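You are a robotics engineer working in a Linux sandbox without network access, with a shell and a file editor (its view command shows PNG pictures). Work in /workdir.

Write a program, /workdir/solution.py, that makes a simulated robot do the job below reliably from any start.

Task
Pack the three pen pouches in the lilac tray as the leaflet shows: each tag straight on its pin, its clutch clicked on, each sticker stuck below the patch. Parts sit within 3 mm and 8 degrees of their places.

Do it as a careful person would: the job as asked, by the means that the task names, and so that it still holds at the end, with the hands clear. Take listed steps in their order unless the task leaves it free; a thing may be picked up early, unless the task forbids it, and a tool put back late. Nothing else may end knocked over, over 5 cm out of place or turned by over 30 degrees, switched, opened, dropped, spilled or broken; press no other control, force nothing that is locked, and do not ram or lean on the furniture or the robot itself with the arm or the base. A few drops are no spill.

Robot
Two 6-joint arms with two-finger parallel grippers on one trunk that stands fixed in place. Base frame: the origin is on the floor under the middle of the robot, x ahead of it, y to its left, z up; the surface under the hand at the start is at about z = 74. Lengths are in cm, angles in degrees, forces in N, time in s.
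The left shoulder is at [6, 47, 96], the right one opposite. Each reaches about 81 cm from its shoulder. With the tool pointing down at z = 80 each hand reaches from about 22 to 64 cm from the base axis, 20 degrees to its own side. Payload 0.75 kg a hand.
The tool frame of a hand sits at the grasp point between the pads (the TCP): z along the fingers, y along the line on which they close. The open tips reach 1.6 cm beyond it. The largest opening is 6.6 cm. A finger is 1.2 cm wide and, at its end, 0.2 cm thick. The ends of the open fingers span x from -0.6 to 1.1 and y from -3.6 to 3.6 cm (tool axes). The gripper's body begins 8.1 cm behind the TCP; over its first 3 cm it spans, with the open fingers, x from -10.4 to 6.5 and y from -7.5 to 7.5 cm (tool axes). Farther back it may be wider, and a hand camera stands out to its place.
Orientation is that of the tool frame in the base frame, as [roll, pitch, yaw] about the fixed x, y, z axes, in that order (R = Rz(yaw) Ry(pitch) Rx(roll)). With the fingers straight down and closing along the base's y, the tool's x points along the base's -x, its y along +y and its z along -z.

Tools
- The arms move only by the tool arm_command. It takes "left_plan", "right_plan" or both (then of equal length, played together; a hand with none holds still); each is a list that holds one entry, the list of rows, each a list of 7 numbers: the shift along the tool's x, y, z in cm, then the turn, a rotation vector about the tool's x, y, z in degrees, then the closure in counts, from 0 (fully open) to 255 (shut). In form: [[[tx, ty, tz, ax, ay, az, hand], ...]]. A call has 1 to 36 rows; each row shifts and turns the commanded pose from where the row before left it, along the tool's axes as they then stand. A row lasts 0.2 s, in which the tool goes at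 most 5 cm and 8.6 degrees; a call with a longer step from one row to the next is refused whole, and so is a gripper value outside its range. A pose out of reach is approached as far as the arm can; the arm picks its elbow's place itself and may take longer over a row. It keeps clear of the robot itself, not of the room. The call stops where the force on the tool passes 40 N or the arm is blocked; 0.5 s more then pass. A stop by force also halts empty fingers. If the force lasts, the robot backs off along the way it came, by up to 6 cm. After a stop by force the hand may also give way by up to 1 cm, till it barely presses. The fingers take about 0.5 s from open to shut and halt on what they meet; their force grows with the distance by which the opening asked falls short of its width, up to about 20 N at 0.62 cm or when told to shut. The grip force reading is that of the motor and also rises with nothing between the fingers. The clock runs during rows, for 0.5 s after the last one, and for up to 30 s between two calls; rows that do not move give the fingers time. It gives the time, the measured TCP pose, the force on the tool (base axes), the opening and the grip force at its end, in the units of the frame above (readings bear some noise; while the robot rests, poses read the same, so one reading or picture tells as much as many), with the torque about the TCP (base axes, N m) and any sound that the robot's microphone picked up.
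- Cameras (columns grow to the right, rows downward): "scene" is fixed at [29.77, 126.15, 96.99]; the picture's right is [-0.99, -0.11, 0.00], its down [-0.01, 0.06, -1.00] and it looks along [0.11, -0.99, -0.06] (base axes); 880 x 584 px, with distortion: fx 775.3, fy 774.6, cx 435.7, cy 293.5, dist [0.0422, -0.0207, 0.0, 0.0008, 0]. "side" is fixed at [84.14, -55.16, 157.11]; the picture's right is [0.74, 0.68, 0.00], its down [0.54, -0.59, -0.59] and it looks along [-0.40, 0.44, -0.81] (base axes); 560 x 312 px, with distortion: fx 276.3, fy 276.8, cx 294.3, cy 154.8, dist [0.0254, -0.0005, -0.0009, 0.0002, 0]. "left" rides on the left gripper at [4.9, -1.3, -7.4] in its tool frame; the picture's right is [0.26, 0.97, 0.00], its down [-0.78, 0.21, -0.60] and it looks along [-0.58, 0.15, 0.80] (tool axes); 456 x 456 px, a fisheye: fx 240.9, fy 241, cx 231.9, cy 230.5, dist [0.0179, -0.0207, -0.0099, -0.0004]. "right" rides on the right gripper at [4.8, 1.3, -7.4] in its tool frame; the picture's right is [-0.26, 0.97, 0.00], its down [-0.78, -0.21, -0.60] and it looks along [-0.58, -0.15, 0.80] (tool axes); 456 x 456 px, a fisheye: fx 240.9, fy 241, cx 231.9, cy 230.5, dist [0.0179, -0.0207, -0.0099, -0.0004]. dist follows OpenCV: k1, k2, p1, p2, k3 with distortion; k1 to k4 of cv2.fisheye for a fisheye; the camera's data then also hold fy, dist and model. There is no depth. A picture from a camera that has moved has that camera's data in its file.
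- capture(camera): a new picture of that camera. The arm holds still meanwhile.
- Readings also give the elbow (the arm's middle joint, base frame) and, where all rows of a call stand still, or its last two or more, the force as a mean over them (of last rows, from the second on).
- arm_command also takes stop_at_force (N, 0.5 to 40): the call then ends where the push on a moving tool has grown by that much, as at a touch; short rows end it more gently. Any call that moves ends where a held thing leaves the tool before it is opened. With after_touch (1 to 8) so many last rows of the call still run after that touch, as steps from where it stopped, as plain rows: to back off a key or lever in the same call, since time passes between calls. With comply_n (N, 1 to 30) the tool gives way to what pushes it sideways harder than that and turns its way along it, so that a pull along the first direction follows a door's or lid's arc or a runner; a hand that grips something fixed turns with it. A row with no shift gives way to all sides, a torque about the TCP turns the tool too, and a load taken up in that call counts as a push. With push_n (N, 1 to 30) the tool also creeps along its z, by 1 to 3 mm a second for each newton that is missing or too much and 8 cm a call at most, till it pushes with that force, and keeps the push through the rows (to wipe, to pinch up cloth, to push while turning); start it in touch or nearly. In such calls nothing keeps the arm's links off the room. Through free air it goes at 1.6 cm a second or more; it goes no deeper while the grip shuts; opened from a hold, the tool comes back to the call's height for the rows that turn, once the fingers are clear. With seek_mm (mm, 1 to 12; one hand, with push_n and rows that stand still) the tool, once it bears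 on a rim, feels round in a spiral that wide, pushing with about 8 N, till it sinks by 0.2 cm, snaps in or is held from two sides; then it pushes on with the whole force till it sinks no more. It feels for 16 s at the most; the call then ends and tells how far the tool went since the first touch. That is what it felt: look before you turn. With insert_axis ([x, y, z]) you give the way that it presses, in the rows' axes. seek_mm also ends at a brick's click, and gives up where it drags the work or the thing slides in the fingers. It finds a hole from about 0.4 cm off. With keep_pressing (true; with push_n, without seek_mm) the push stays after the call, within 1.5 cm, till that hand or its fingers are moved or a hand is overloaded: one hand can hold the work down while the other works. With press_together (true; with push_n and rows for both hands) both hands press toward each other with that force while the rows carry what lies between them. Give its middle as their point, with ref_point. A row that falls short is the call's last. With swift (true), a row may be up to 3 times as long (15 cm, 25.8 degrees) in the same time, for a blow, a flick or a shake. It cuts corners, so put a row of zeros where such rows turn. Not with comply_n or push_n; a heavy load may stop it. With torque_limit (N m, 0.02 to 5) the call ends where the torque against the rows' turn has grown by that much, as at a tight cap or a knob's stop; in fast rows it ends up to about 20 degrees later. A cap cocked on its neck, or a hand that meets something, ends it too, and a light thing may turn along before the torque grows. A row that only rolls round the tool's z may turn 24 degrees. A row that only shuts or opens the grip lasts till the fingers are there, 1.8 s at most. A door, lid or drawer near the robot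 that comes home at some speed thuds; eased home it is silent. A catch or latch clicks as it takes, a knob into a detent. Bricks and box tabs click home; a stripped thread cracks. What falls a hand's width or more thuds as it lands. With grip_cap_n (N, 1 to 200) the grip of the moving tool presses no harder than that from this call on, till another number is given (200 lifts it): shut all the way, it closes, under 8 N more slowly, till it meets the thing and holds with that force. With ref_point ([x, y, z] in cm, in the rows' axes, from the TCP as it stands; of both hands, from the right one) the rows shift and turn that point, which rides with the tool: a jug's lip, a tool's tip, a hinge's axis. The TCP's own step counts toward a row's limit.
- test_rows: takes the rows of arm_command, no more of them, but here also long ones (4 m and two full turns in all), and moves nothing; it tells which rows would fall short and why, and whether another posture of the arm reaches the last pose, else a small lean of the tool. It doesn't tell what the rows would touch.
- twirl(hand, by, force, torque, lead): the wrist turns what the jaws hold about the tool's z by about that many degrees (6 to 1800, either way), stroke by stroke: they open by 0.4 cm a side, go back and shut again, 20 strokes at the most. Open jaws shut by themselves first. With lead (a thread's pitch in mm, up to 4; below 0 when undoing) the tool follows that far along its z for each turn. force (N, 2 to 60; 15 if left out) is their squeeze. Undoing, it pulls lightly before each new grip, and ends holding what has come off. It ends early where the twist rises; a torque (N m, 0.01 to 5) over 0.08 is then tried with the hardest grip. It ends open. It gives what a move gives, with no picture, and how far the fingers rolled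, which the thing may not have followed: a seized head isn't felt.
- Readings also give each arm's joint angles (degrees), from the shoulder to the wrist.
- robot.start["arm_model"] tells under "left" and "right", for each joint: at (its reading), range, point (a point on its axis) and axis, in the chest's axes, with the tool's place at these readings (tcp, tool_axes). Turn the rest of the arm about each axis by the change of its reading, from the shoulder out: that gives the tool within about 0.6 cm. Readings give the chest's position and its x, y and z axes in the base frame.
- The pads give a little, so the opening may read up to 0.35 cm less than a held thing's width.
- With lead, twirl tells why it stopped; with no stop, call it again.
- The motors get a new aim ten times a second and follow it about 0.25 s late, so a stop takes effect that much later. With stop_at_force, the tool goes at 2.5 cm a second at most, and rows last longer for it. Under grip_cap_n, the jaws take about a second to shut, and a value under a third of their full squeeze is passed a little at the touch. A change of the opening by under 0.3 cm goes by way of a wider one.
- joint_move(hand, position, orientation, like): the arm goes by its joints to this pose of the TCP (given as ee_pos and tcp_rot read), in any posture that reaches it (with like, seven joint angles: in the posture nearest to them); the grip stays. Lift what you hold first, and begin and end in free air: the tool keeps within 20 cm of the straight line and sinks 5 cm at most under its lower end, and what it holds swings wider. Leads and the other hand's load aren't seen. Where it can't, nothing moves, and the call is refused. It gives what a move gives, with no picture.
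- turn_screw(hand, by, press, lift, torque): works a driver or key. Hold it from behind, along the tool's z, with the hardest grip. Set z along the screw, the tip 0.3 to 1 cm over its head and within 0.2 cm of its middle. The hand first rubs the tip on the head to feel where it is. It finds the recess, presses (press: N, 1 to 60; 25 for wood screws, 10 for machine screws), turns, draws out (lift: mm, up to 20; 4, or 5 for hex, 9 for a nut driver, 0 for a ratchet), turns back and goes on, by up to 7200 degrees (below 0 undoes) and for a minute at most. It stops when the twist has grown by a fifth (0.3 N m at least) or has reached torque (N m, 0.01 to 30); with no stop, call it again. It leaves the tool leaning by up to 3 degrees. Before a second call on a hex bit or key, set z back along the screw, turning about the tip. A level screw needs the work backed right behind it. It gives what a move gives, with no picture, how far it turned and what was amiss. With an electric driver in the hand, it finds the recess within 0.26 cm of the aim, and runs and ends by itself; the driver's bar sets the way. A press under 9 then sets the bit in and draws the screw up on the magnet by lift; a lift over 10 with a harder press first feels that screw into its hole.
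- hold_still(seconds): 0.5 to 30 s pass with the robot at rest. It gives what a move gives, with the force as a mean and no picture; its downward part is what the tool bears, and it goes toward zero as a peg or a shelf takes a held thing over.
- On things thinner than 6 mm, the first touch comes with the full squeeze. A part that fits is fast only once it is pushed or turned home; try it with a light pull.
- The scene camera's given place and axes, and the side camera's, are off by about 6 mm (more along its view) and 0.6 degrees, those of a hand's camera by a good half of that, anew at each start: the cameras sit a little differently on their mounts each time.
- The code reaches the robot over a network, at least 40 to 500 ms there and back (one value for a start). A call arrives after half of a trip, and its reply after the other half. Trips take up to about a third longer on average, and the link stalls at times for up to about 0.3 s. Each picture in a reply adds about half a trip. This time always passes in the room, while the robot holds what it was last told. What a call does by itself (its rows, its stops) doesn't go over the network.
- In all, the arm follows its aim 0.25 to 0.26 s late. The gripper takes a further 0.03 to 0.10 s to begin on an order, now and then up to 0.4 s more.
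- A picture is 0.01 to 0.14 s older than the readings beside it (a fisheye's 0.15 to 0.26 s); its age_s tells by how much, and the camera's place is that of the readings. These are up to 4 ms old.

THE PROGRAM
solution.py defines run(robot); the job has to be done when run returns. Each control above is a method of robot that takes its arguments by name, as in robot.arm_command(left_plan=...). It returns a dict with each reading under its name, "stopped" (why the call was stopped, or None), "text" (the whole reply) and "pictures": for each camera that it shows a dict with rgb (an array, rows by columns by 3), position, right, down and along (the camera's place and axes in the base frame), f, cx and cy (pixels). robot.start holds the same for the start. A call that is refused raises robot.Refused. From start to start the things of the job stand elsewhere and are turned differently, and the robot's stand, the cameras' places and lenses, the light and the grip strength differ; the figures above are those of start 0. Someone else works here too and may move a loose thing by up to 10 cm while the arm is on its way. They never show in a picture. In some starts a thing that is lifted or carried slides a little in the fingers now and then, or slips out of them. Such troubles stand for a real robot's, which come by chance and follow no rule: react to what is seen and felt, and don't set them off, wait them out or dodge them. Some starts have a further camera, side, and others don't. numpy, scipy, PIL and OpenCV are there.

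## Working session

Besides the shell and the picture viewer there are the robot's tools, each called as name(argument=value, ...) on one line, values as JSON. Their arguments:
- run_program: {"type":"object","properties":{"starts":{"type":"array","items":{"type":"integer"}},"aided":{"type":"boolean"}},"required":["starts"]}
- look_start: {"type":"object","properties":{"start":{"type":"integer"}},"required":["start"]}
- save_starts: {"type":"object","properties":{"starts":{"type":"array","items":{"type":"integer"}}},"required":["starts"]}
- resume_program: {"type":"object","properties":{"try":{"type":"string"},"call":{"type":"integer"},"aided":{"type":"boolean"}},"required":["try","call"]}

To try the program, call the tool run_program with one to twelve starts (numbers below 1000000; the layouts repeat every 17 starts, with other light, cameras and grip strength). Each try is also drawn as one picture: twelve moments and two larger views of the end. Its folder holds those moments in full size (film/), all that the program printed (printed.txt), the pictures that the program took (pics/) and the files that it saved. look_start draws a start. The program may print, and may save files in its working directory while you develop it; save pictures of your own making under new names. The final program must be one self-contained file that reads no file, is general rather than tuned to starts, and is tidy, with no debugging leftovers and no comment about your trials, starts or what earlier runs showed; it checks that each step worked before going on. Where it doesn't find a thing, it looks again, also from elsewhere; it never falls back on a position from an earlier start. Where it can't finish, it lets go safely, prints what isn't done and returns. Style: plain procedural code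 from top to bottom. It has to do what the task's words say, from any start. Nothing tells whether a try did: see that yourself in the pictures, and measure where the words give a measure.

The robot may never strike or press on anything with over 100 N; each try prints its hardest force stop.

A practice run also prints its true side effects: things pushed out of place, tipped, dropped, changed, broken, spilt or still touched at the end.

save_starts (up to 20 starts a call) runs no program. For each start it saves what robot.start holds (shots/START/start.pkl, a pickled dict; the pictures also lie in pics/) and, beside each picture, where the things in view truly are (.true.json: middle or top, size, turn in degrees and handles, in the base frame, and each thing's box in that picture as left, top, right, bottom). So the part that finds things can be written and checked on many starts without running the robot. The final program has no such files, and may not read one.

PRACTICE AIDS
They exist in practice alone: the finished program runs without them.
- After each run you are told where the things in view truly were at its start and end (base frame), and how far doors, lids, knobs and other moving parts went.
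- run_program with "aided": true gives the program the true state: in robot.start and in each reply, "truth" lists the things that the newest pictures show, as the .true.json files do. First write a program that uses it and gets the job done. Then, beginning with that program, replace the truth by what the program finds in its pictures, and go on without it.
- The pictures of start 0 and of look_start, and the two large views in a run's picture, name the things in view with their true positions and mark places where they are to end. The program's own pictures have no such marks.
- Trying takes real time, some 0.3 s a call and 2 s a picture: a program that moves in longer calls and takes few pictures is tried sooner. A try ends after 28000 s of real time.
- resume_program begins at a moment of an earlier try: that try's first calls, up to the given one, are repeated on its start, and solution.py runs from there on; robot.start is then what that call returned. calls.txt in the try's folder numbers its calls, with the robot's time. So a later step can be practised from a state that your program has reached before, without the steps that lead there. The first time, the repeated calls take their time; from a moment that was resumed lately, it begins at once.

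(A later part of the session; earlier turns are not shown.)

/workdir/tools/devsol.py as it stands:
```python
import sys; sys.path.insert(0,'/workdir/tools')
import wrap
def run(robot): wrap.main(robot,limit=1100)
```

```bash
cd /workdir/tools; python - <<'EOF'
import glob,pickle,re
n=0
for d in sorted(glob.glob('../runs/04[1-9]_*')+glob.glob('../runs/05[1356]_*')+glob.glob('../runs/061_*')):
    try: L=open(d+'/trace.txt').read().split('\n');R=pickle.load(open(d+'/replies.pkl','rb'))
    except Exception: continue
    n+=1;kind=None;pk=0
    for i,l in enumerate(L):
        w=l.split()
        if len(w)>2 and w[1]=='MOVE': kind=w[2]
        if len(w)>2 and w[1]=='picked': pk=int(w[0])
        if 'left the tool' in l or 'thud' in l:
            r=R.get(int(w[0]),{});print(d[8:],kind,w[0],'thud' if 'thud' in l else '',r.get('who',[''])[-4:],r.get('tip'))
print(n)
EOF
```

```text
041_start19 tag 208  ['deliver', 'travel', 'go', 'follow'] [2.55 7.1  8.75]
041_start19 tag 250  ['pick', 'rise', 'go', 'follow'] [-4.75 -5.08  3.12]
042_start19 None 244  ['main', 'exp', 'go', 'follow'] [  1.04 -17.51   6.55]
043_start19 None 151  ['<module>', 'run', 'main', 'exp'] [ -7.8  -26.64  -1.15]
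044_start36 pouch 100  ['deliver', 'travel', 'go', 'follow'] [-2.27 -2.8  10.74]
047_start63 pouch 143  ['deliver', 'travel', 'go', 'follow'] [-5.09 24.59  9.77]
051_start105 pouch 207  ['deliver', 'travel', 'go', 'follow'] [-1.42 14.74  9.36]
051_start105 sticker 580 thud ['deliver', 'travel', 'go', 'follow'] [  5.75 -14.21   7.48]
051_start113 clutch 448 thud ['do_step', 'carry_out', 'deliver', 'set_fingers'] [ 13.34 -17.32   7.75]
053_start205 tag 205 thud ['deliver', 'travel', 'go', 'follow'] [ 5.1  -0.32  4.78]
053_start206 pouch 148  ['deliver', 'travel', 'go', 'follow'] [-3.76 19.59 10.86]
053_start207 tag 218 thud ['deliver', 'travel', 'go', 'follow'] [ 5.28 -8.07  5.18]
055_start218 pouch 95  ['deliver', 'travel', 'go', 'follow'] [2.62 0.66 9.79]
056_start221 pouch 141  ['deliver', 'travel', 'go', 'follow'] [-1.43 22.22  9.23]
061_start232 pouch 93  ['deliver', 'travel', 'go', 'follow'] [-3.27  7.25  9.77]
061_start235 pouch 122  ['g', 'pick', 'rise', 'follow'] [-0.64 17.4   3.9 ]
47
```

```bash
cd /workdir; cp tools/devsol.py solution.py; cat > tools/odd.sh <<'EOF'
#!/bin/sh
# the unusual moves of a batch
cd /workdir
for d in runs/$1_*; do python tools/brief.py $(basename $d) | grep -E "==|BAD|NO|FORGET|left-tool|FORCE|BLOCK|thud|pop|no-|home-no|x .*x .*x|none|ABORT|Trace" | cut -c1-230; done
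EOF
```

```text
(no output)
```

run_program(starts=[1001,1002,1003,1004,1005,1006,1007,1008,1009,1010,1011,1012], aided=true)

```text
start 1001: the program ran to its end; ended at 1698 s after 630 calls; force stops 0; side effects: none; picture: runs/063_start1001/film.png
truly, at the start (base frame, cm): black pen pouch middle [36.7, 32.9, 76.1], turned 65.0 degrees; small hang tag middle [35.9, -31.5, 76.2], turned -87.0 degrees; domed sticker middle [35.9, -46.1, 76.3], turned -90.0 degrees; blue pen pouch middle [44.6, 7.4, 77.0], turned -92.0 degrees; small hang tag middle [42.5, -31.5, 76.2], turned -94.0 degrees; domed sticker middle [42.5, -46.1, 76.3], turned -90.0 degrees; red pen pouch middle [49.2, 19.5, 77.0], turned 81.0 degrees; small hang tag middle [49.1, -31.5, 76.2], turned -88.0 degrees; domed sticker middle [49.1, -46.1, 76.3], turned -90.0 degrees; pin clutch middle [57.3, -41.7, 74.6], turned -97.0 degrees; pin clutch middle [52.0, -38.9, 75.5], turned 124.0 degrees; pin clutch middle [60.0, -31.7, 74.6], turned -132.0 degrees; lilac packing tray middle [43.3, -12.5, 75.7], turned -90.0 degrees; green work board middle [42.5, -12.5, 75.0], turned -90.0 degrees
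truly, at the end (base frame, cm): black pen pouch middle [36.7, 32.9, 76.1], turned 65.0 degrees; small hang tag middle [35.9, -31.5, 76.2], turned -87.0 degrees; domed sticker middle [38.3, -12.6, 78.6], turned -90.0 degrees; blue pen pouch middle [43.4, -12.5, 77.4], turned -90.0 degrees; small hang tag middle [48.4, -12.5, 78.6], turned -93.0 degrees; domed sticker middle [38.1, -4.8, 78.6], turned -91.0 degrees; red pen pouch middle [43.3, -4.7, 77.4], turned -90.0 degrees; small hang tag middle [48.3, -4.7, 78.6], turned -86.0 degrees; domed sticker middle [49.1, -46.1, 76.3], turned -90.0 degrees; pin clutch middle [49.6, -12.6, 79.3], turned -52.0 degrees; pin clutch middle [49.5, -4.7, 79.3], turned 154.0 degrees; pin clutch middle [60.0, -31.7, 74.6], turned -132.0 degrees; green work board middle [42.5, -12.5, 75.0], turned -90.0 degrees
Not done: the red pouch isn't in its place.
Not done: the red pouch's tag isn't in its place.
Not done: the red pouch's clutch isn't in its place.
Not done: the red pouch's sticker isn't in its place.
calls 630 views 168 real 1210 cpu 214 home 8

start 1002: the program ran to its end; ended at 990 s after 450 calls; force stops 0; side effects: none; picture: runs/063_start1002/film.png
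truly, at the start (base frame, cm): black pen pouch middle [36.1, 18.1, 77.0], turned -174.0 degrees; small hang tag middle [35.9, -31.5, 76.2], turned -87.0 degrees; domed sticker middle [35.9, -46.1, 76.3], turned -90.0 degrees; blue pen pouch middle [42.5, 5.5, 77.0], turned -91.0 degrees; small hang tag middle [42.5, -31.5, 76.2], turned -94.0 degrees; domed sticker middle [42.5, -46.1, 76.3], turned -90.0 degrees; red pen pouch middle [47.4, 28.1, 76.8], turned -12.0 degrees; small hang tag middle [49.1, -31.5, 76.2], turned -88.0 degrees; domed sticker middle [49.1, -46.1, 76.3], turned -90.0 degrees; pin clutch middle [58.1, -17.5, 74.6], turned -150.0 degrees; pin clutch middle [31.1, -57.0, 74.6], turned -156.0 degrees; pin clutch middle [51.0, -26.9, 75.5], turned -92.0 degrees; lilac packing tray middle [43.3, -12.5, 75.7], turned -90.0 degrees; green work board middle [42.5, -12.5, 75.0], turned -90.0 degrees
truly, at the end (base frame, cm): black pen pouch middle [43.5, -4.5, 77.4], turned -90.0 degrees; small hang tag middle [48.4, -12.5, 78.6], turned -89.0 degrees; domed sticker middle [38.4, -12.5, 78.6], turned -90.0 degrees; blue pen pouch middle [43.5, -12.5, 77.4], turned -90.0 degrees; small hang tag middle [48.4, -4.5, 78.6], turned -88.0 degrees; domed sticker middle [38.3, -4.6, 78.6], turned -90.0 degrees; red pen pouch middle [43.5, -20.5, 77.4], turned -89.0 degrees; small hang tag middle [48.5, -20.5, 78.6], turned -88.0 degrees; domed sticker middle [38.5, -20.6, 78.6], turned -90.0 degrees; pin clutch middle [49.7, -12.5, 79.3], turned -104.0 degrees; pin clutch middle [49.7, -20.5, 79.3], turned 159.0 degrees; pin clutch middle [49.7, -4.5, 79.3], turned -124.0 degrees; green work board middle [42.5, -12.5, 75.0], turned -90.0 degrees
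calls 450 views 76 real 725 cpu 38 home 12

start 1003: the program ran to its end; ended at 1272 s after 558 calls; force stops 0; side effects: none; picture: runs/063_start1003/film.png
truly, at the start (base frame, cm): black pen pouch middle [42.1, 14.0, 77.0], turned -88.0 degrees; small hang tag middle [35.9, -31.5, 76.2], turned -87.0 degrees; domed sticker middle [35.9, -46.1, 76.3], turned -90.0 degrees; blue pen pouch middle [42.5, 5.5, 77.0], turned -91.0 degrees; small hang tag middle [42.5, -31.5, 76.2], turned -94.0 degrees; domed sticker middle [42.5, -46.1, 76.3], turned -90.0 degrees; red pen pouch middle [47.0, 30.0, 76.1], turned -83.0 degrees; small hang tag middle [49.1, -31.5, 76.2], turned -88.0 degrees; domed sticker middle [49.1, -46.1, 76.3], turned -90.0 degrees; pin clutch middle [45.8, -39.8, 75.5], turned 151.0 degrees; pin clutch middle [31.9, -47.5, 75.5], turned 128.0 degrees; pin clutch middle [59.0, -52.7, 74.6], turned -105.0 degrees; lilac packing tray middle [43.3, -12.5, 75.7], turned -90.0 degrees; green work board middle [42.5, -12.5, 75.0], turned -90.0 degrees
truly, at the end (base frame, cm): black pen pouch middle [43.6, -4.4, 77.4], turned -91.0 degrees; small hang tag middle [48.4, -20.5, 78.6], turned -86.0 degrees; domed sticker middle [38.2, -20.4, 78.6], turned -89.0 degrees; blue pen pouch middle [43.6, -12.3, 77.4], turned -90.0 degrees; small hang tag middle [48.5, -4.6, 78.6], turned -88.0 degrees; domed sticker middle [38.3, -12.2, 78.6], turned -88.0 degrees; red pen pouch middle [43.4, -20.4, 77.4], turned -90.0 degrees; small hang tag middle [48.6, -12.4, 78.6], turned -88.0 degrees; domed sticker middle [38.4, -4.4, 78.6], turned -92.0 degrees; pin clutch middle [49.8, -12.3, 79.3], turned 87.0 degrees; pin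 clutch middle [49.7, -20.4, 79.3], turned 129.0 degrees; pin clutch middle [49.8, -4.5, 79.3], turned -60.0 degrees; green work board middle [42.5, -12.5, 75.0], turned -90.0 degrees; lilac packing tray middle [43.4, -12.4, 75.7], turned -90.0 degrees
calls 558 views 87 real 898 cpu 47 home 12

start 1004: the program ran to its end; ended at 1176 s after 504 calls; force stops 0; side effects: none; picture: runs/063_start1004/film.png
truly, at the start (base frame, cm): black pen pouch middle [51.7, 15.5, 77.0], turned -107.0 degrees; small hang tag middle [40.9, -31.5, 76.2], turned -87.0 degrees; domed sticker middle [40.9, -46.1, 76.3], turned -90.0 degrees; blue pen pouch middle [47.5, 5.5, 77.0], turned -91.0 degrees; small hang tag middle [47.5, -31.5, 76.2], turned -94.0 degrees; domed sticker middle [47.5, -46.1, 76.3], turned -90.0 degrees; red pen pouch middle [48.4, 28.0, 76.8], turned 67.0 degrees; small hang tag middle [54.1, -31.5, 76.2], turned -88.0 degrees; domed sticker middle [54.1, -46.1, 76.3], turned -90.0 degrees; pin clutch middle [31.5, -35.4, 74.6], turned 151.0 degrees; pin clutch middle [69.4, -32.6, 74.6], turned -175.0 degrees; pin clutch middle [33.7, -17.0, 74.6], turned 4.0 degrees; lilac packing tray middle [48.3, -12.5, 75.7], turned -90.0 degrees; green work board middle [47.5, -12.5, 75.0], turned -90.0 degrees
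truly, at the end (base frame, cm): black pen pouch middle [48.5, -4.3, 77.4], turned -91.0 degrees; small hang tag middle [53.4, -12.5, 78.6], turned -87.0 degrees; domed sticker middle [43.2, -20.2, 78.6], turned -91.0 degrees; blue pen pouch middle [48.5, -12.4, 77.4], turned -90.0 degrees; small hang tag middle [53.4, -4.5, 78.6], turned -86.0 degrees; domed sticker middle [43.2, -12.4, 78.6], turned -90.0 degrees; red pen pouch middle [48.4, -20.3, 77.4], turned -91.0 degrees; small hang tag middle [53.3, -20.5, 78.6], turned -87.0 degrees; domed sticker middle [43.3, -4.4, 78.6], turned -90.0 degrees; pin clutch middle [54.6, -20.5, 79.3], turned 164.0 degrees; pin clutch middle [54.7, -4.5, 79.3], turned -147.0 degrees; pin clutch middle [54.7, -12.4, 79.3], turned 34.0 degrees
calls 504 views 80 real 836 cpu 48 home 12

start 1005: the program ran to its end; ended at 1559 s after 640 calls; force stops 0; side effects: none; picture: runs/063_start1005/film.png
truly, at the start (base frame, cm): black pen pouch middle [42.0, 28.5, 77.0], turned 94.0 degrees; small hang tag middle [45.9, -16.5, 76.2], turned -87.0 degrees; domed sticker middle [45.9, -31.1, 76.3], turned -90.0 degrees; blue pen pouch middle [64.9, 27.9, 76.9], turned -78.0 degrees; small hang tag middle [52.5, -16.5, 76.2], turned -94.0 degrees; domed sticker middle [52.5, -31.1, 76.3], turned -90.0 degrees; red pen pouch middle [51.1, 45.1, 76.1], turned -84.0 degrees; small hang tag middle [59.1, -16.5, 76.2], turned -88.0 degrees; domed sticker middle [59.1, -31.1, 76.3], turned -90.0 degrees; pin clutch middle [46.0, -40.8, 74.6], turned 0.0 degrees; pin clutch middle [34.7, -7.5, 74.6], turned 30.0 degrees; pin clutch middle [62.8, -22.6, 75.5], turned -77.0 degrees; green work board middle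 [52.5, 2.5, 75.0], turned -90.0 degrees; lilac packing tray middle [53.3, 2.5, 75.7], turned -90.0 degrees
truly, at the end (base frame, cm): black pen pouch middle [53.4, 10.4, 77.4], turned -90.0 degrees; small hang tag middle [58.4, -5.7, 78.6], turned -87.0 degrees; domed sticker middle [48.2, -5.5, 78.6], turned -90.0 degrees; blue pen pouch middle [53.6, 2.4, 77.4], turned -89.0 degrees; small hang tag middle [58.4, 10.4, 78.6], turned -90.0 degrees; domed sticker middle [48.6, 2.4, 78.6], turned -89.0 degrees; red pen pouch middle [53.5, -5.6, 77.4], turned -90.0 degrees; small hang tag middle [58.5, 2.4, 78.6], turned -88.0 degrees; domed sticker middle [48.1, 10.5, 78.6], turned -91.0 degrees; pin clutch middle [59.7, -5.7, 79.3], turned 120.0 degrees; pin clutch middle [59.7, 10.4, 79.3], turned 48.0 degrees; pin clutch middle [59.8, 2.5, 79.3], turned -32.0 degrees
calls 640 views 95 real 1021 cpu 49 home 12

start 1006: the program ran to its end; ended at 1289 s after 536 calls; force stops 0; side effects: none; picture: runs/063_start1006/film.png
truly, at the start (base frame, cm): black pen pouch middle [47.1, 24.0, 77.0], turned -88.0 degrees; small hang tag middle [40.9, -21.5, 76.2], turned -87.0 degrees; domed sticker middle [40.9, -36.1, 76.3], turned -90.0 degrees; blue pen pouch middle [47.5, 15.5, 77.0], turned -91.0 degrees; small hang tag middle [47.5, -21.5, 76.2], turned -94.0 degrees; domed sticker middle [47.5, -36.1, 76.3], turned -90.0 degrees; red pen pouch middle [40.0, 35.4, 77.0], turned 101.0 degrees; small hang tag middle [54.1, -21.5, 76.2], turned -88.0 degrees; domed sticker middle [54.1, -36.1, 76.3], turned -90.0 degrees; pin clutch middle [32.5, 11.2, 74.6], turned -103.0 degrees; pin clutch middle [35.7, -26.0, 75.5], turned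 54.0 degrees; lilac packing tray middle [48.3, -2.5, 75.7], turned -90.0 degrees; green work board middle [47.5, -2.5, 75.0], turned -90.0 degrees
truly, at the end (base frame, cm): black pen pouch middle [48.5, 5.5, 77.4], turned -91.0 degrees; small hang tag middle [53.4, -10.7, 78.6], turned -88.0 degrees; domed sticker middle [43.3, -10.9, 78.6], turned -90.0 degrees; blue pen pouch middle [48.4, -2.7, 77.4], turned -90.0 degrees; small hang tag middle [53.3, -2.7, 78.6], turned -85.0 degrees; domed sticker middle [43.2, -2.9, 78.6], turned -93.0 degrees; red pen pouch middle [48.4, -10.7, 77.4], turned -90.0 degrees; small hang tag middle [53.5, 5.4, 78.6], turned -91.0 degrees; domed sticker middle [43.2, 5.5, 78.6], turned -89.0 degrees; pin clutch middle [54.8, 5.4, 79.3], turned -134.0 degrees; pin clutch middle [54.7, -10.7, 79.3], turned 53.0 degrees; pin clutch middle [54.6, -2.7, 79.3], turned 149.0 degrees
calls 536 views 82 real 887 cpu 40 home 12

start 1007: the program ran to its end; ended at 1466 s after 624 calls; force stops 0; side effects: none; picture: runs/063_start1007/film.png
truly, at the start (base frame, cm): black pen pouch middle [49.5, 26.7, 77.0], turned 89.0 degrees; small hang tag middle [45.9, -21.5, 76.2], turned -87.0 degrees; domed sticker middle [45.9, -36.1, 76.3], turned -90.0 degrees; blue pen pouch middle [52.5, 15.5, 77.0], turned -91.0 degrees; small hang tag middle [52.5, -21.5, 76.2], turned -94.0 degrees; domed sticker middle [52.5, -36.1, 76.3], turned -90.0 degrees; red pen pouch middle [58.0, 35.5, 77.0], turned 96.0 degrees; small hang tag middle [59.1, -21.5, 76.2], turned -88.0 degrees; domed sticker middle [59.1, -36.1, 76.3], turned -90.0 degrees; pin clutch middle [37.0, -36.5, 74.6], turned -52.0 degrees;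 pin clutch middle [67.0, -16.3, 74.6], turned -14.0 degrees; pin clutch middle [48.3, -42.3, 74.6], turned -123.0 degrees; lilac packing tray middle [53.3, -2.5, 75.7], turned -90.0 degrees; green work board middle [52.5, -2.5, 75.0], turned -90.0 degrees
truly, at the end (base frame, cm): black pen pouch middle [53.5, 5.6, 77.4], turned -90.0 degrees; small hang tag middle [58.6, -10.7, 78.6], turned -86.0 degrees; domed sticker middle [48.6, -10.6, 78.6], turned -93.0 degrees; blue pen pouch middle [53.6, -2.4, 77.4], turned -90.0 degrees; small hang tag middle [58.4, 5.7, 78.6], turned -93.0 degrees; domed sticker middle [48.4, -2.4, 78.6], turned -90.0 degrees; red pen pouch middle [53.6, -10.7, 77.4], turned -90.0 degrees; small hang tag middle [58.6, -2.5, 78.6], turned -88.0 degrees; domed sticker middle [48.5, 5.4, 78.6], turned -90.0 degrees; pin clutch middle [59.9, -2.4, 79.3], turned -127.0 degrees; pin clutch middle [59.7, 5.6, 79.3], turned -14.0 degrees; pin clutch middle [59.9, -10.7, 79.3], turned -154.0 degrees
calls 624 views 91 real 967 cpu 45 home 12

start 1008: the program ran to its end; ended at 1812 s after 687 calls; force stops 0; side effects: none; picture: runs/063_start1008/film.png
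truly, at the start (base frame, cm): black pen pouch middle [32.4, 28.8, 77.0], turned -86.0 degrees; small hang tag middle [35.9, -16.5, 76.2], turned -87.0 degrees; domed sticker middle [35.9, -31.1, 76.3], turned -90.0 degrees; blue pen pouch middle [42.5, 20.5, 77.0], turned -91.0 degrees; small hang tag middle [42.5, -16.5, 76.2], turned -94.0 degrees; domed sticker middle [42.5, -31.1, 76.3], turned -90.0 degrees; red pen pouch middle [52.5, 35.9, 77.0], turned -96.0 degrees; small hang tag middle [49.1, -16.5, 76.2], turned -88.0 degrees; domed sticker middle [49.1, -31.1, 76.3], turned -90.0 degrees; pin clutch middle [50.9, -39.6, 74.6], turned -82.0 degrees; pin clutch middle [33.2, -45.7, 74.6], turned 136.0 degrees; pin clutch middle [27.8, -5.6, 74.6], turned 76.0 degrees; lilac packing tray middle [43.3, 2.5, 75.7], turned -90.0 degrees; green work board middle [42.5, 2.5, 75.0], turned -90.0 degrees
truly, at the end (base frame, cm): black pen pouch middle [43.6, 10.5, 77.4], turned -90.0 degrees; small hang tag middle [48.3, -5.6, 78.6], turned -87.0 degrees; domed sticker middle [38.5, -5.6, 78.6], turned -92.0 degrees; blue pen pouch middle [43.6, 2.7, 77.4], turned -90.0 degrees; small hang tag middle [48.5, 2.7, 78.6], turned -88.0 degrees; domed sticker middle [38.5, 2.7, 78.7], turned -90.0 degrees; red pen pouch middle [43.4, -5.6, 77.4], turned -90.0 degrees; small hang tag middle [48.6, 10.4, 78.6], turned -89.0 degrees; domed sticker middle [38.5, 10.4, 78.6], turned -90.0 degrees; pin clutch middle [49.9, 2.7, 79.3], turned -18.0 degrees; pin clutch middle [49.9, 10.4, 79.3], turned -73.0 degrees; pin clutch middle [49.7, -5.6, 79.3], turned -66.0 degrees
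calls 687 views 99 real 1216 cpu 77 home 12

start 1009: the program ran to its end; ended at 1266 s after 521 calls; force stops 0; side effects: none; picture: runs/063_start1009/film.png
truly, at the start (base frame, cm): black pen pouch middle [43.1, 10.0, 77.0], turned 85.0 degrees; small hang tag middle [40.9, -36.5, 76.2], turned -87.0 degrees; domed sticker middle [40.9, -51.1, 76.3], turned -90.0 degrees; blue pen pouch middle [47.5, 0.5, 77.0], turned -91.0 degrees; small hang tag middle [47.5, -36.5, 76.2], turned -94.0 degrees; domed sticker middle [47.5, -51.1, 76.3], turned -90.0 degrees; red pen pouch middle [48.2, 24.5, 76.7], turned -149.0 degrees; small hang tag middle [54.1, -36.5, 76.2], turned -88.0 degrees; domed sticker middle [54.1, -51.1, 76.3], turned -90.0 degrees; pin clutch middle [30.5, -27.3, 74.6], turned 178.0 degrees; pin clutch middle [35.0, -62.3, 74.6], turned -118.0 degrees; pin clutch middle [69.0, -30.7, 74.6], turned -177.0 degrees; lilac packing tray middle [48.3, -17.5, 75.7], turned -90.0 degrees; green work board middle [47.5, -17.5, 75.0], turned -90.0 degrees
truly, at the end (base frame, cm): black pen pouch middle [48.6, -9.4, 77.4], turned -90.0 degrees; small hang tag middle [53.3, -17.6, 78.6], turned -91.0 degrees; domed sticker middle [43.5, -25.6, 78.6], turned -91.0 degrees; blue pen pouch middle [48.4, -17.7, 77.4], turned -90.0 degrees; small hang tag middle [53.6, -9.4, 78.6], turned -91.0 degrees; domed sticker middle [43.4, -17.8, 78.6], turned -96.0 degrees; red pen pouch middle [48.6, -25.6, 77.4], turned -90.0 degrees; small hang tag middle [53.5, -25.6, 78.6], turned -90.0 degrees; domed sticker middle [43.4, -9.5, 78.6], turned -90.0 degrees; pin clutch middle [54.6, -17.7, 79.3], turned 178.0 degrees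; pin clutch middle [54.8, -25.6, 79.3], turned -162.0 degrees; pin clutch middle [54.8, -9.5, 79.3], turned -132.0 degrees; green work board middle [47.5, -17.5, 75.0], turned -90.0 degrees; lilac packing tray middle [48.4, -17.5, 75.7], turned -90.0 degrees
calls 521 views 81 real 839 cpu 45 home 12

start 1010: the program ran to its end; ended at 1239 s after 523 calls; force stops 0; side effects: none; picture: runs/063_start1010/film.png
truly, at the start (base frame, cm): black pen pouch middle [42.1, 19.0, 77.0], turned -88.0 degrees; small hang tag middle [35.9, -26.5, 76.2], turned -87.0 degrees; domed sticker middle [35.9, -41.1, 76.3], turned -90.0 degrees; blue pen pouch middle [42.5, 10.5, 77.0], turned -91.0 degrees; small hang tag middle [42.5, -26.5, 76.2], turned -94.0 degrees; domed sticker middle [42.5, -41.1, 76.3], turned -90.0 degrees; red pen pouch middle [46.1, 40.5, 76.1], turned -88.0 degrees; small hang tag middle [49.1, -26.5, 76.2], turned -88.0 degrees; domed sticker middle [49.1, -41.1, 76.3], turned -90.0 degrees; pin clutch middle [63.4, -45.3, 74.6], turned -66.0 degrees; pin clutch middle [57.6, -29.7, 74.6], turned -91.0 degrees; pin clutch middle [29.7, -27.2, 74.6], turned -85.0 degrees; lilac packing tray middle [43.3, -7.5, 75.7], turned -90.0 degrees; green work board middle [42.5, -7.5, 75.0], turned -90.0 degrees; black cord spool middle [47.0, 20.0, 54.8], turned -90.0 degrees
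truly, at the end (base frame, cm): black pen pouch middle [43.7, 0.9, 77.4], turned -90.0 degrees; small hang tag middle [48.4, -15.2, 78.6], turned -87.0 degrees; domed sticker middle [38.4, -15.1, 78.6], turned -91.0 degrees; blue pen pouch middle [43.5, -7.1, 77.4], turned -90.0 degrees; small hang tag middle [48.6, 0.8, 78.6], turned -88.0 degrees; domed sticker middle [38.3, -7.2, 78.6], turned -91.0 degrees; red pen pouch middle [43.5, -15.1, 77.4], turned -90.0 degrees; small hang tag middle [48.5, -7.2, 78.6], turned -85.0 degrees; domed sticker middle [38.5, 0.9, 78.6], turned -90.0 degrees; pin clutch middle [49.7, -7.1, 79.3], turned -20.0 degrees; pin clutch middle [49.9, 0.9, 79.3], turned -61.0 degrees; pin clutch middle [49.7, -15.1, 79.3], turned -39.0 degrees
calls 523 views 81 real 847 cpu 41 home 12

start 1011: the program ran to its end; ended at 1127 s after 502 calls; force stops 0; side effects: none; picture: runs/063_start1011/film.png
truly, at the start (base frame, cm): black pen pouch middle [47.1, 24.0, 77.0], turned -88.0 degrees; small hang tag middle [40.9, -21.5, 76.2], turned -87.0 degrees; domed sticker middle [40.9, -36.1, 76.3], turned -90.0 degrees; blue pen pouch middle [47.5, 15.5, 77.0], turned -91.0 degrees; small hang tag middle [47.5, -21.5, 76.2], turned -94.0 degrees; domed sticker middle [47.5, -36.1, 76.3], turned -90.0 degrees; red pen pouch middle [50.4, 35.6, 77.0], turned 52.0 degrees; small hang tag middle [54.1, -21.5, 76.2], turned -88.0 degrees; domed sticker middle [54.1, -36.1, 76.3], turned -90.0 degrees; pin clutch middle [59.1, -19.5, 75.5], turned -68.0 degrees; pin clutch middle [31.6, -40.9, 74.6], turned 26.0 degrees; pin clutch middle [60.2, -33.0, 74.7], turned 113.0 degrees; lilac packing tray middle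 [48.3, -2.5, 75.7], turned -90.0 degrees; green work board middle [47.5, -2.5, 75.0], turned -90.0 degrees; black cord spool middle [52.0, 25.0, 54.8], turned -90.0 degrees
truly, at the end (base frame, cm): black pen pouch middle [48.4, 5.6, 77.4], turned -90.0 degrees; small hang tag middle [53.4, -10.4, 78.6], turned -86.0 degrees; domed sticker middle [43.3, -10.3, 78.6], turned -91.0 degrees; blue pen pouch middle [48.5, -2.4, 77.4], turned -91.0 degrees; small hang tag middle [53.4, -2.5, 78.6], turned -88.0 degrees; domed sticker middle [43.4, -2.2, 78.6], turned -90.0 degrees; red pen pouch middle [48.5, -10.3, 77.4], turned -90.0 degrees; small hang tag middle [53.4, 5.5, 78.6], turned -91.0 degrees; domed sticker middle [43.3, 5.7, 78.6], turned -89.0 degrees; pin clutch middle [54.7, -2.5, 79.3], turned -54.0 degrees; pin clutch middle [54.7, 5.6, 79.3], turned -65.0 degrees; pin clutch middle [54.7, -10.4, 79.3], turned 159.0 degrees
calls 502 views 81 real 816 cpu 44 home 12

start 1012: the program ran to its end; ended at 1111 s after 504 calls; force stops 1, the hardest at 40 N; side effects: none; picture: runs/063_start1012/film.png
truly, at the start (base frame, cm): black pen pouch middle [42.1, 9.0, 77.0], turned -88.0 degrees; small hang tag middle [35.9, -36.5, 76.2], turned -87.0 degrees; domed sticker middle [35.9, -51.1, 76.3], turned -90.0 degrees; blue pen pouch middle [42.5, 0.5, 77.0], turned -91.0 degrees; small hang tag middle [42.5, -36.5, 76.2], turned -94.0 degrees; domed sticker middle [42.5, -51.1, 76.3], turned -90.0 degrees; red pen pouch middle [44.5, 22.5, 76.9], turned -14.0 degrees; small hang tag middle [49.1, -36.5, 76.2], turned -88.0 degrees; domed sticker middle [49.1, -51.1, 76.3], turned -90.0 degrees; pin clutch middle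 [54.3, -33.2, 75.5], turned 77.0 degrees; pin clutch middle [36.1, -62.7, 74.6], turned -14.0 degrees; pin clutch middle [26.7, -40.9, 74.6], turned -122.0 degrees; lilac packing tray middle [43.3, -17.5, 75.7], turned -90.0 degrees; green work board middle [42.5, -17.5, 75.0], turned -90.0 degrees
truly, at the end (base frame, cm): black pen pouch middle [43.4, -9.3, 77.4], turned -90.0 degrees; small hang tag middle [48.4, -17.3, 78.6], turned -90.0 degrees; domed sticker middle [38.4, -25.4, 78.6], turned -90.0 degrees; blue pen pouch middle [43.5, -17.3, 77.4], turned -90.0 degrees; small hang tag middle [48.3, -9.3, 78.6], turned -90.0 degrees; domed sticker middle [38.4, -17.3, 78.7], turned -91.0 degrees; red pen pouch middle [43.5, -25.4, 77.4], turned -90.0 degrees; small hang tag middle [48.4, -25.5, 78.6], turned -90.0 degrees; domed sticker middle [38.2, -9.4, 78.6], turned -90.0 degrees; pin clutch middle [49.6, -9.4, 79.3], turned 107.0 degrees; pin clutch middle [49.7, -25.5, 79.3], turned -59.0 degrees; pin clutch middle [49.7, -17.4, 79.3], turned -107.0 degrees; green work board middle [42.5, -17.5, 75.0], turned -90.0 degrees; lilac packing tray middle [43.4, -17.5, 75.7], turned -90.0 degrees
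calls 504 views 84 real 796 cpu 45 home 12
```

```bash
cd /workdir && python tools/brief.py 063_start1001 | head -80; sh tools/odd.sh 063 | head -60
```

```text
== 063_start1001
 [search 56: 12]
56 pouch l (5,31,1) y-9p30>stage y-0p30
78 pouch r (-0,7,1) y180p0>red y-0p0 SEEN-NO PICK-NO 6.61 [search 105: 3]
105 pouch r (-0,8,1) y180p0>black y-0p0 ok(-.03,-.03,-.06 y0 t0) [search 154: 3]
154 pouch l (1,19,1) y-2p0>stage y30p0 [search 202: 4]
202 pouch r (-0,20,1) y30p20>blue y-0p20 ok(.07,.10,.06 y0 t0) [search 249: 4]
249 pouch none [search 273: 4]
279 pouch none [search 303: 4]
309 pouch none [search 333: 4]
339 pouch none [search 363: 4]
369 pouch none
369 review 
369 tag r (3,-14,1) y46p10>black y51p10 FORGET SEEN-NO PICK-NO 6.61
373 tag r (-1,-14,1) y64p15>black y51p10 FORGET SEEN-NO PICK-NO 6.61
377 tag r (-8,-15,1) y71p15>black y51p10 FORGET SEEN-NO PICK-NO 6.61
381 tag r (5,-18,-0) y-52p-10>black y-51p-10 home-no x ok(.02,-.07,-.06 y3 t0)
426 tag r (-0,-18,-0) y-58p-5>blue y-51p-5 shift(-0.0,-0.0,-0.0 y-6 t0) ok(.06,.02,-.04 y-3 t0)
455 review 
455 clutch r (8,-26,-0) y15p10>black y45p10 !snap@483
485 clutch r (13,-29,-1) y-0p10>blue y45p10 !snap@511
513 review  ok(.08,.07,-.09 y-3 t0) ok(.06,-.04,-.09 y2 t0)
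518 sticker r (-0,-33,-0) y-0p5>black y-0p5 ok(-.02,-.10,-.11 y-1 t0)
566 sticker r (-7,-33,-0) y-0p5>blue y-0p5 ok(.04,-.09,-.19 y0 t0)
604 review  ok(.09,.05,-.12 y-3 t0) ok(.04,-.17,-.09 y8 t0) ok(.01,-.04,-.26 y-0 t0) ok(-.02,-.07,-.19 y-0 t0)
613 straighten  ok(.11,-.04,-.04 y4 t0)
== 063_start1001
78 pouch r (-0,7,1) y180p0>red y-0p0 SEEN-NO PICK-NO 6.61 [search 105: 3]
249 pouch none [search 273: 4]
279 pouch none [search 303: 4]
309 pouch none [search 333: 4]
339 pouch none [search 363: 4]
369 pouch none
369 tag r (3,-14,1) y46p10>black y51p10 FORGET SEEN-NO PICK-NO 6.61
373 tag r (-1,-14,1) y64p15>black y51p10 FORGET SEEN-NO PICK-NO 6.61
377 tag r (-8,-15,1) y71p15>black y51p10 FORGET SEEN-NO PICK-NO 6.61
381 tag r (5,-18,-0) y-52p-10>black y-51p-10 home-no x ok(.02,-.07,-.06 y3 t0)
== 063_start1002
== 063_start1003
262 clutch r (2,-27,-0) y15p10>blue y46p10 FORGET SEEN-NO PICK-NO 2.67 [search 269: 3]
375 sticker r (-0,-33,-0) y-0p5>blue y1p5 BAD(-.23,.12,-.05 y0 t0)
502 review  ok(.06,-.10,-.06 y4 t0) ok(.11,-.04,-.07 y1 t0) ok(.05,.06,-.09 y0 t0) ok(-.09,.08,-.12 y0 t0) ok(-.11,.19,-.12 y2 t0) BAD(-.19,-.17,-.08 y1 t0)
== 063_start1004
112 pouch r (-0,18,1) y-1p40>blue y0p40 SEEN-NO PICK-NO 6.6
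114 pouch l (-1,18,1) y179p0>stage y-0p0 SEEN-NO PICK-NO 6.6
== 063_start1005
284 clutch l (-18,-9,-1) y-60p20>black y-45p20 FORGET SEEN-NO PICK-NO 2.69 [search 293: 3]
534 review  ok(.14,-.22,-.08 y11 t0) ok(.05,.00,-.04 y1 t0) ok(.11,-.07,-.08 y-0 t0) ok(-.11,.12,-.11 y1 t0) BAD(.14,.26,-.16 y-1 t0) ok(-.21,.08,-.11 y-1 t0)
570 sticker l (-4,0,2) y-11p15>blue y-10p15 !left-tool@589 FORGET [search 594: 3]
== 063_start1006
== 063_start1007
228 tag r (5,-19,-0) y49p30>blue y50p30 shift(-0.1,-0.1,0.0 y4 t0) x shift(-0.0,-0.0,0.0 y-1 t7) x shift(0.0,0.0,0.0 y-1 t8) x shift(0.0,0.0,0.0 y-1 t8) shift(-0.0,0.0,0.0 y-0 t4) ok(.13,-.01,-.03 y2 t0)
409 clutch r (-5,-39,-1) y60p20>red y45p20 PICK-NO 2.72
== 063_start1008
234 clutch l (-15,-8,-1) y-45p0>black y-46p0 SEEN-NO PICK-NO 2.64
238 clutch r (7,-42,-1) y90p45>black y44p45 SEEN-NO PICK-NO 2.7
449 sticker r (5,-33,-0) y40p25>black y40p25 !left-toolthud@464 FORGET [search 470: 3]
470 sticker r (8,-16,-0) y71p12>black y70p30 SEEN-NO PICK-NO 4.21
473 sticker r (8,-16,-0) y78p13>black y90p35 shift(0.0,0.1,0.0 y6 t0) BAD(.24,.11,-.15 y-0 t0)
== 063_start1009
== 063_start1010
305 clutch r (-13,-19,-1) y15p0>red y45p0 PICK-NO 2.71
345 sticker r (5,-33,-0) y-0p5>black y0p5 BAD(.03,.28,-.05 y-1 t0)
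== 063_start1011
302 clutch r (11,-30,-1) y-0p10>red y45p10 SEEN-NO PICK-NO 2.72
304 clutch r (11,-30,-1) y-9p10>stage y-0p10 SEEN-NO PICK-NO 2.72
== 063_start1012
57 pouch r (29,-1,-0) y5p43>blue y-0p40 !FORCE@58 FORGET SEEN-NO PICK-NO 6.59
428 sticker r (-7,-33,-0) y-0p5>red y0p5 shift(0.1,-0.0,-0.0 y-5 t0) !left-tool@441 FORGET [search 446: 3]
```

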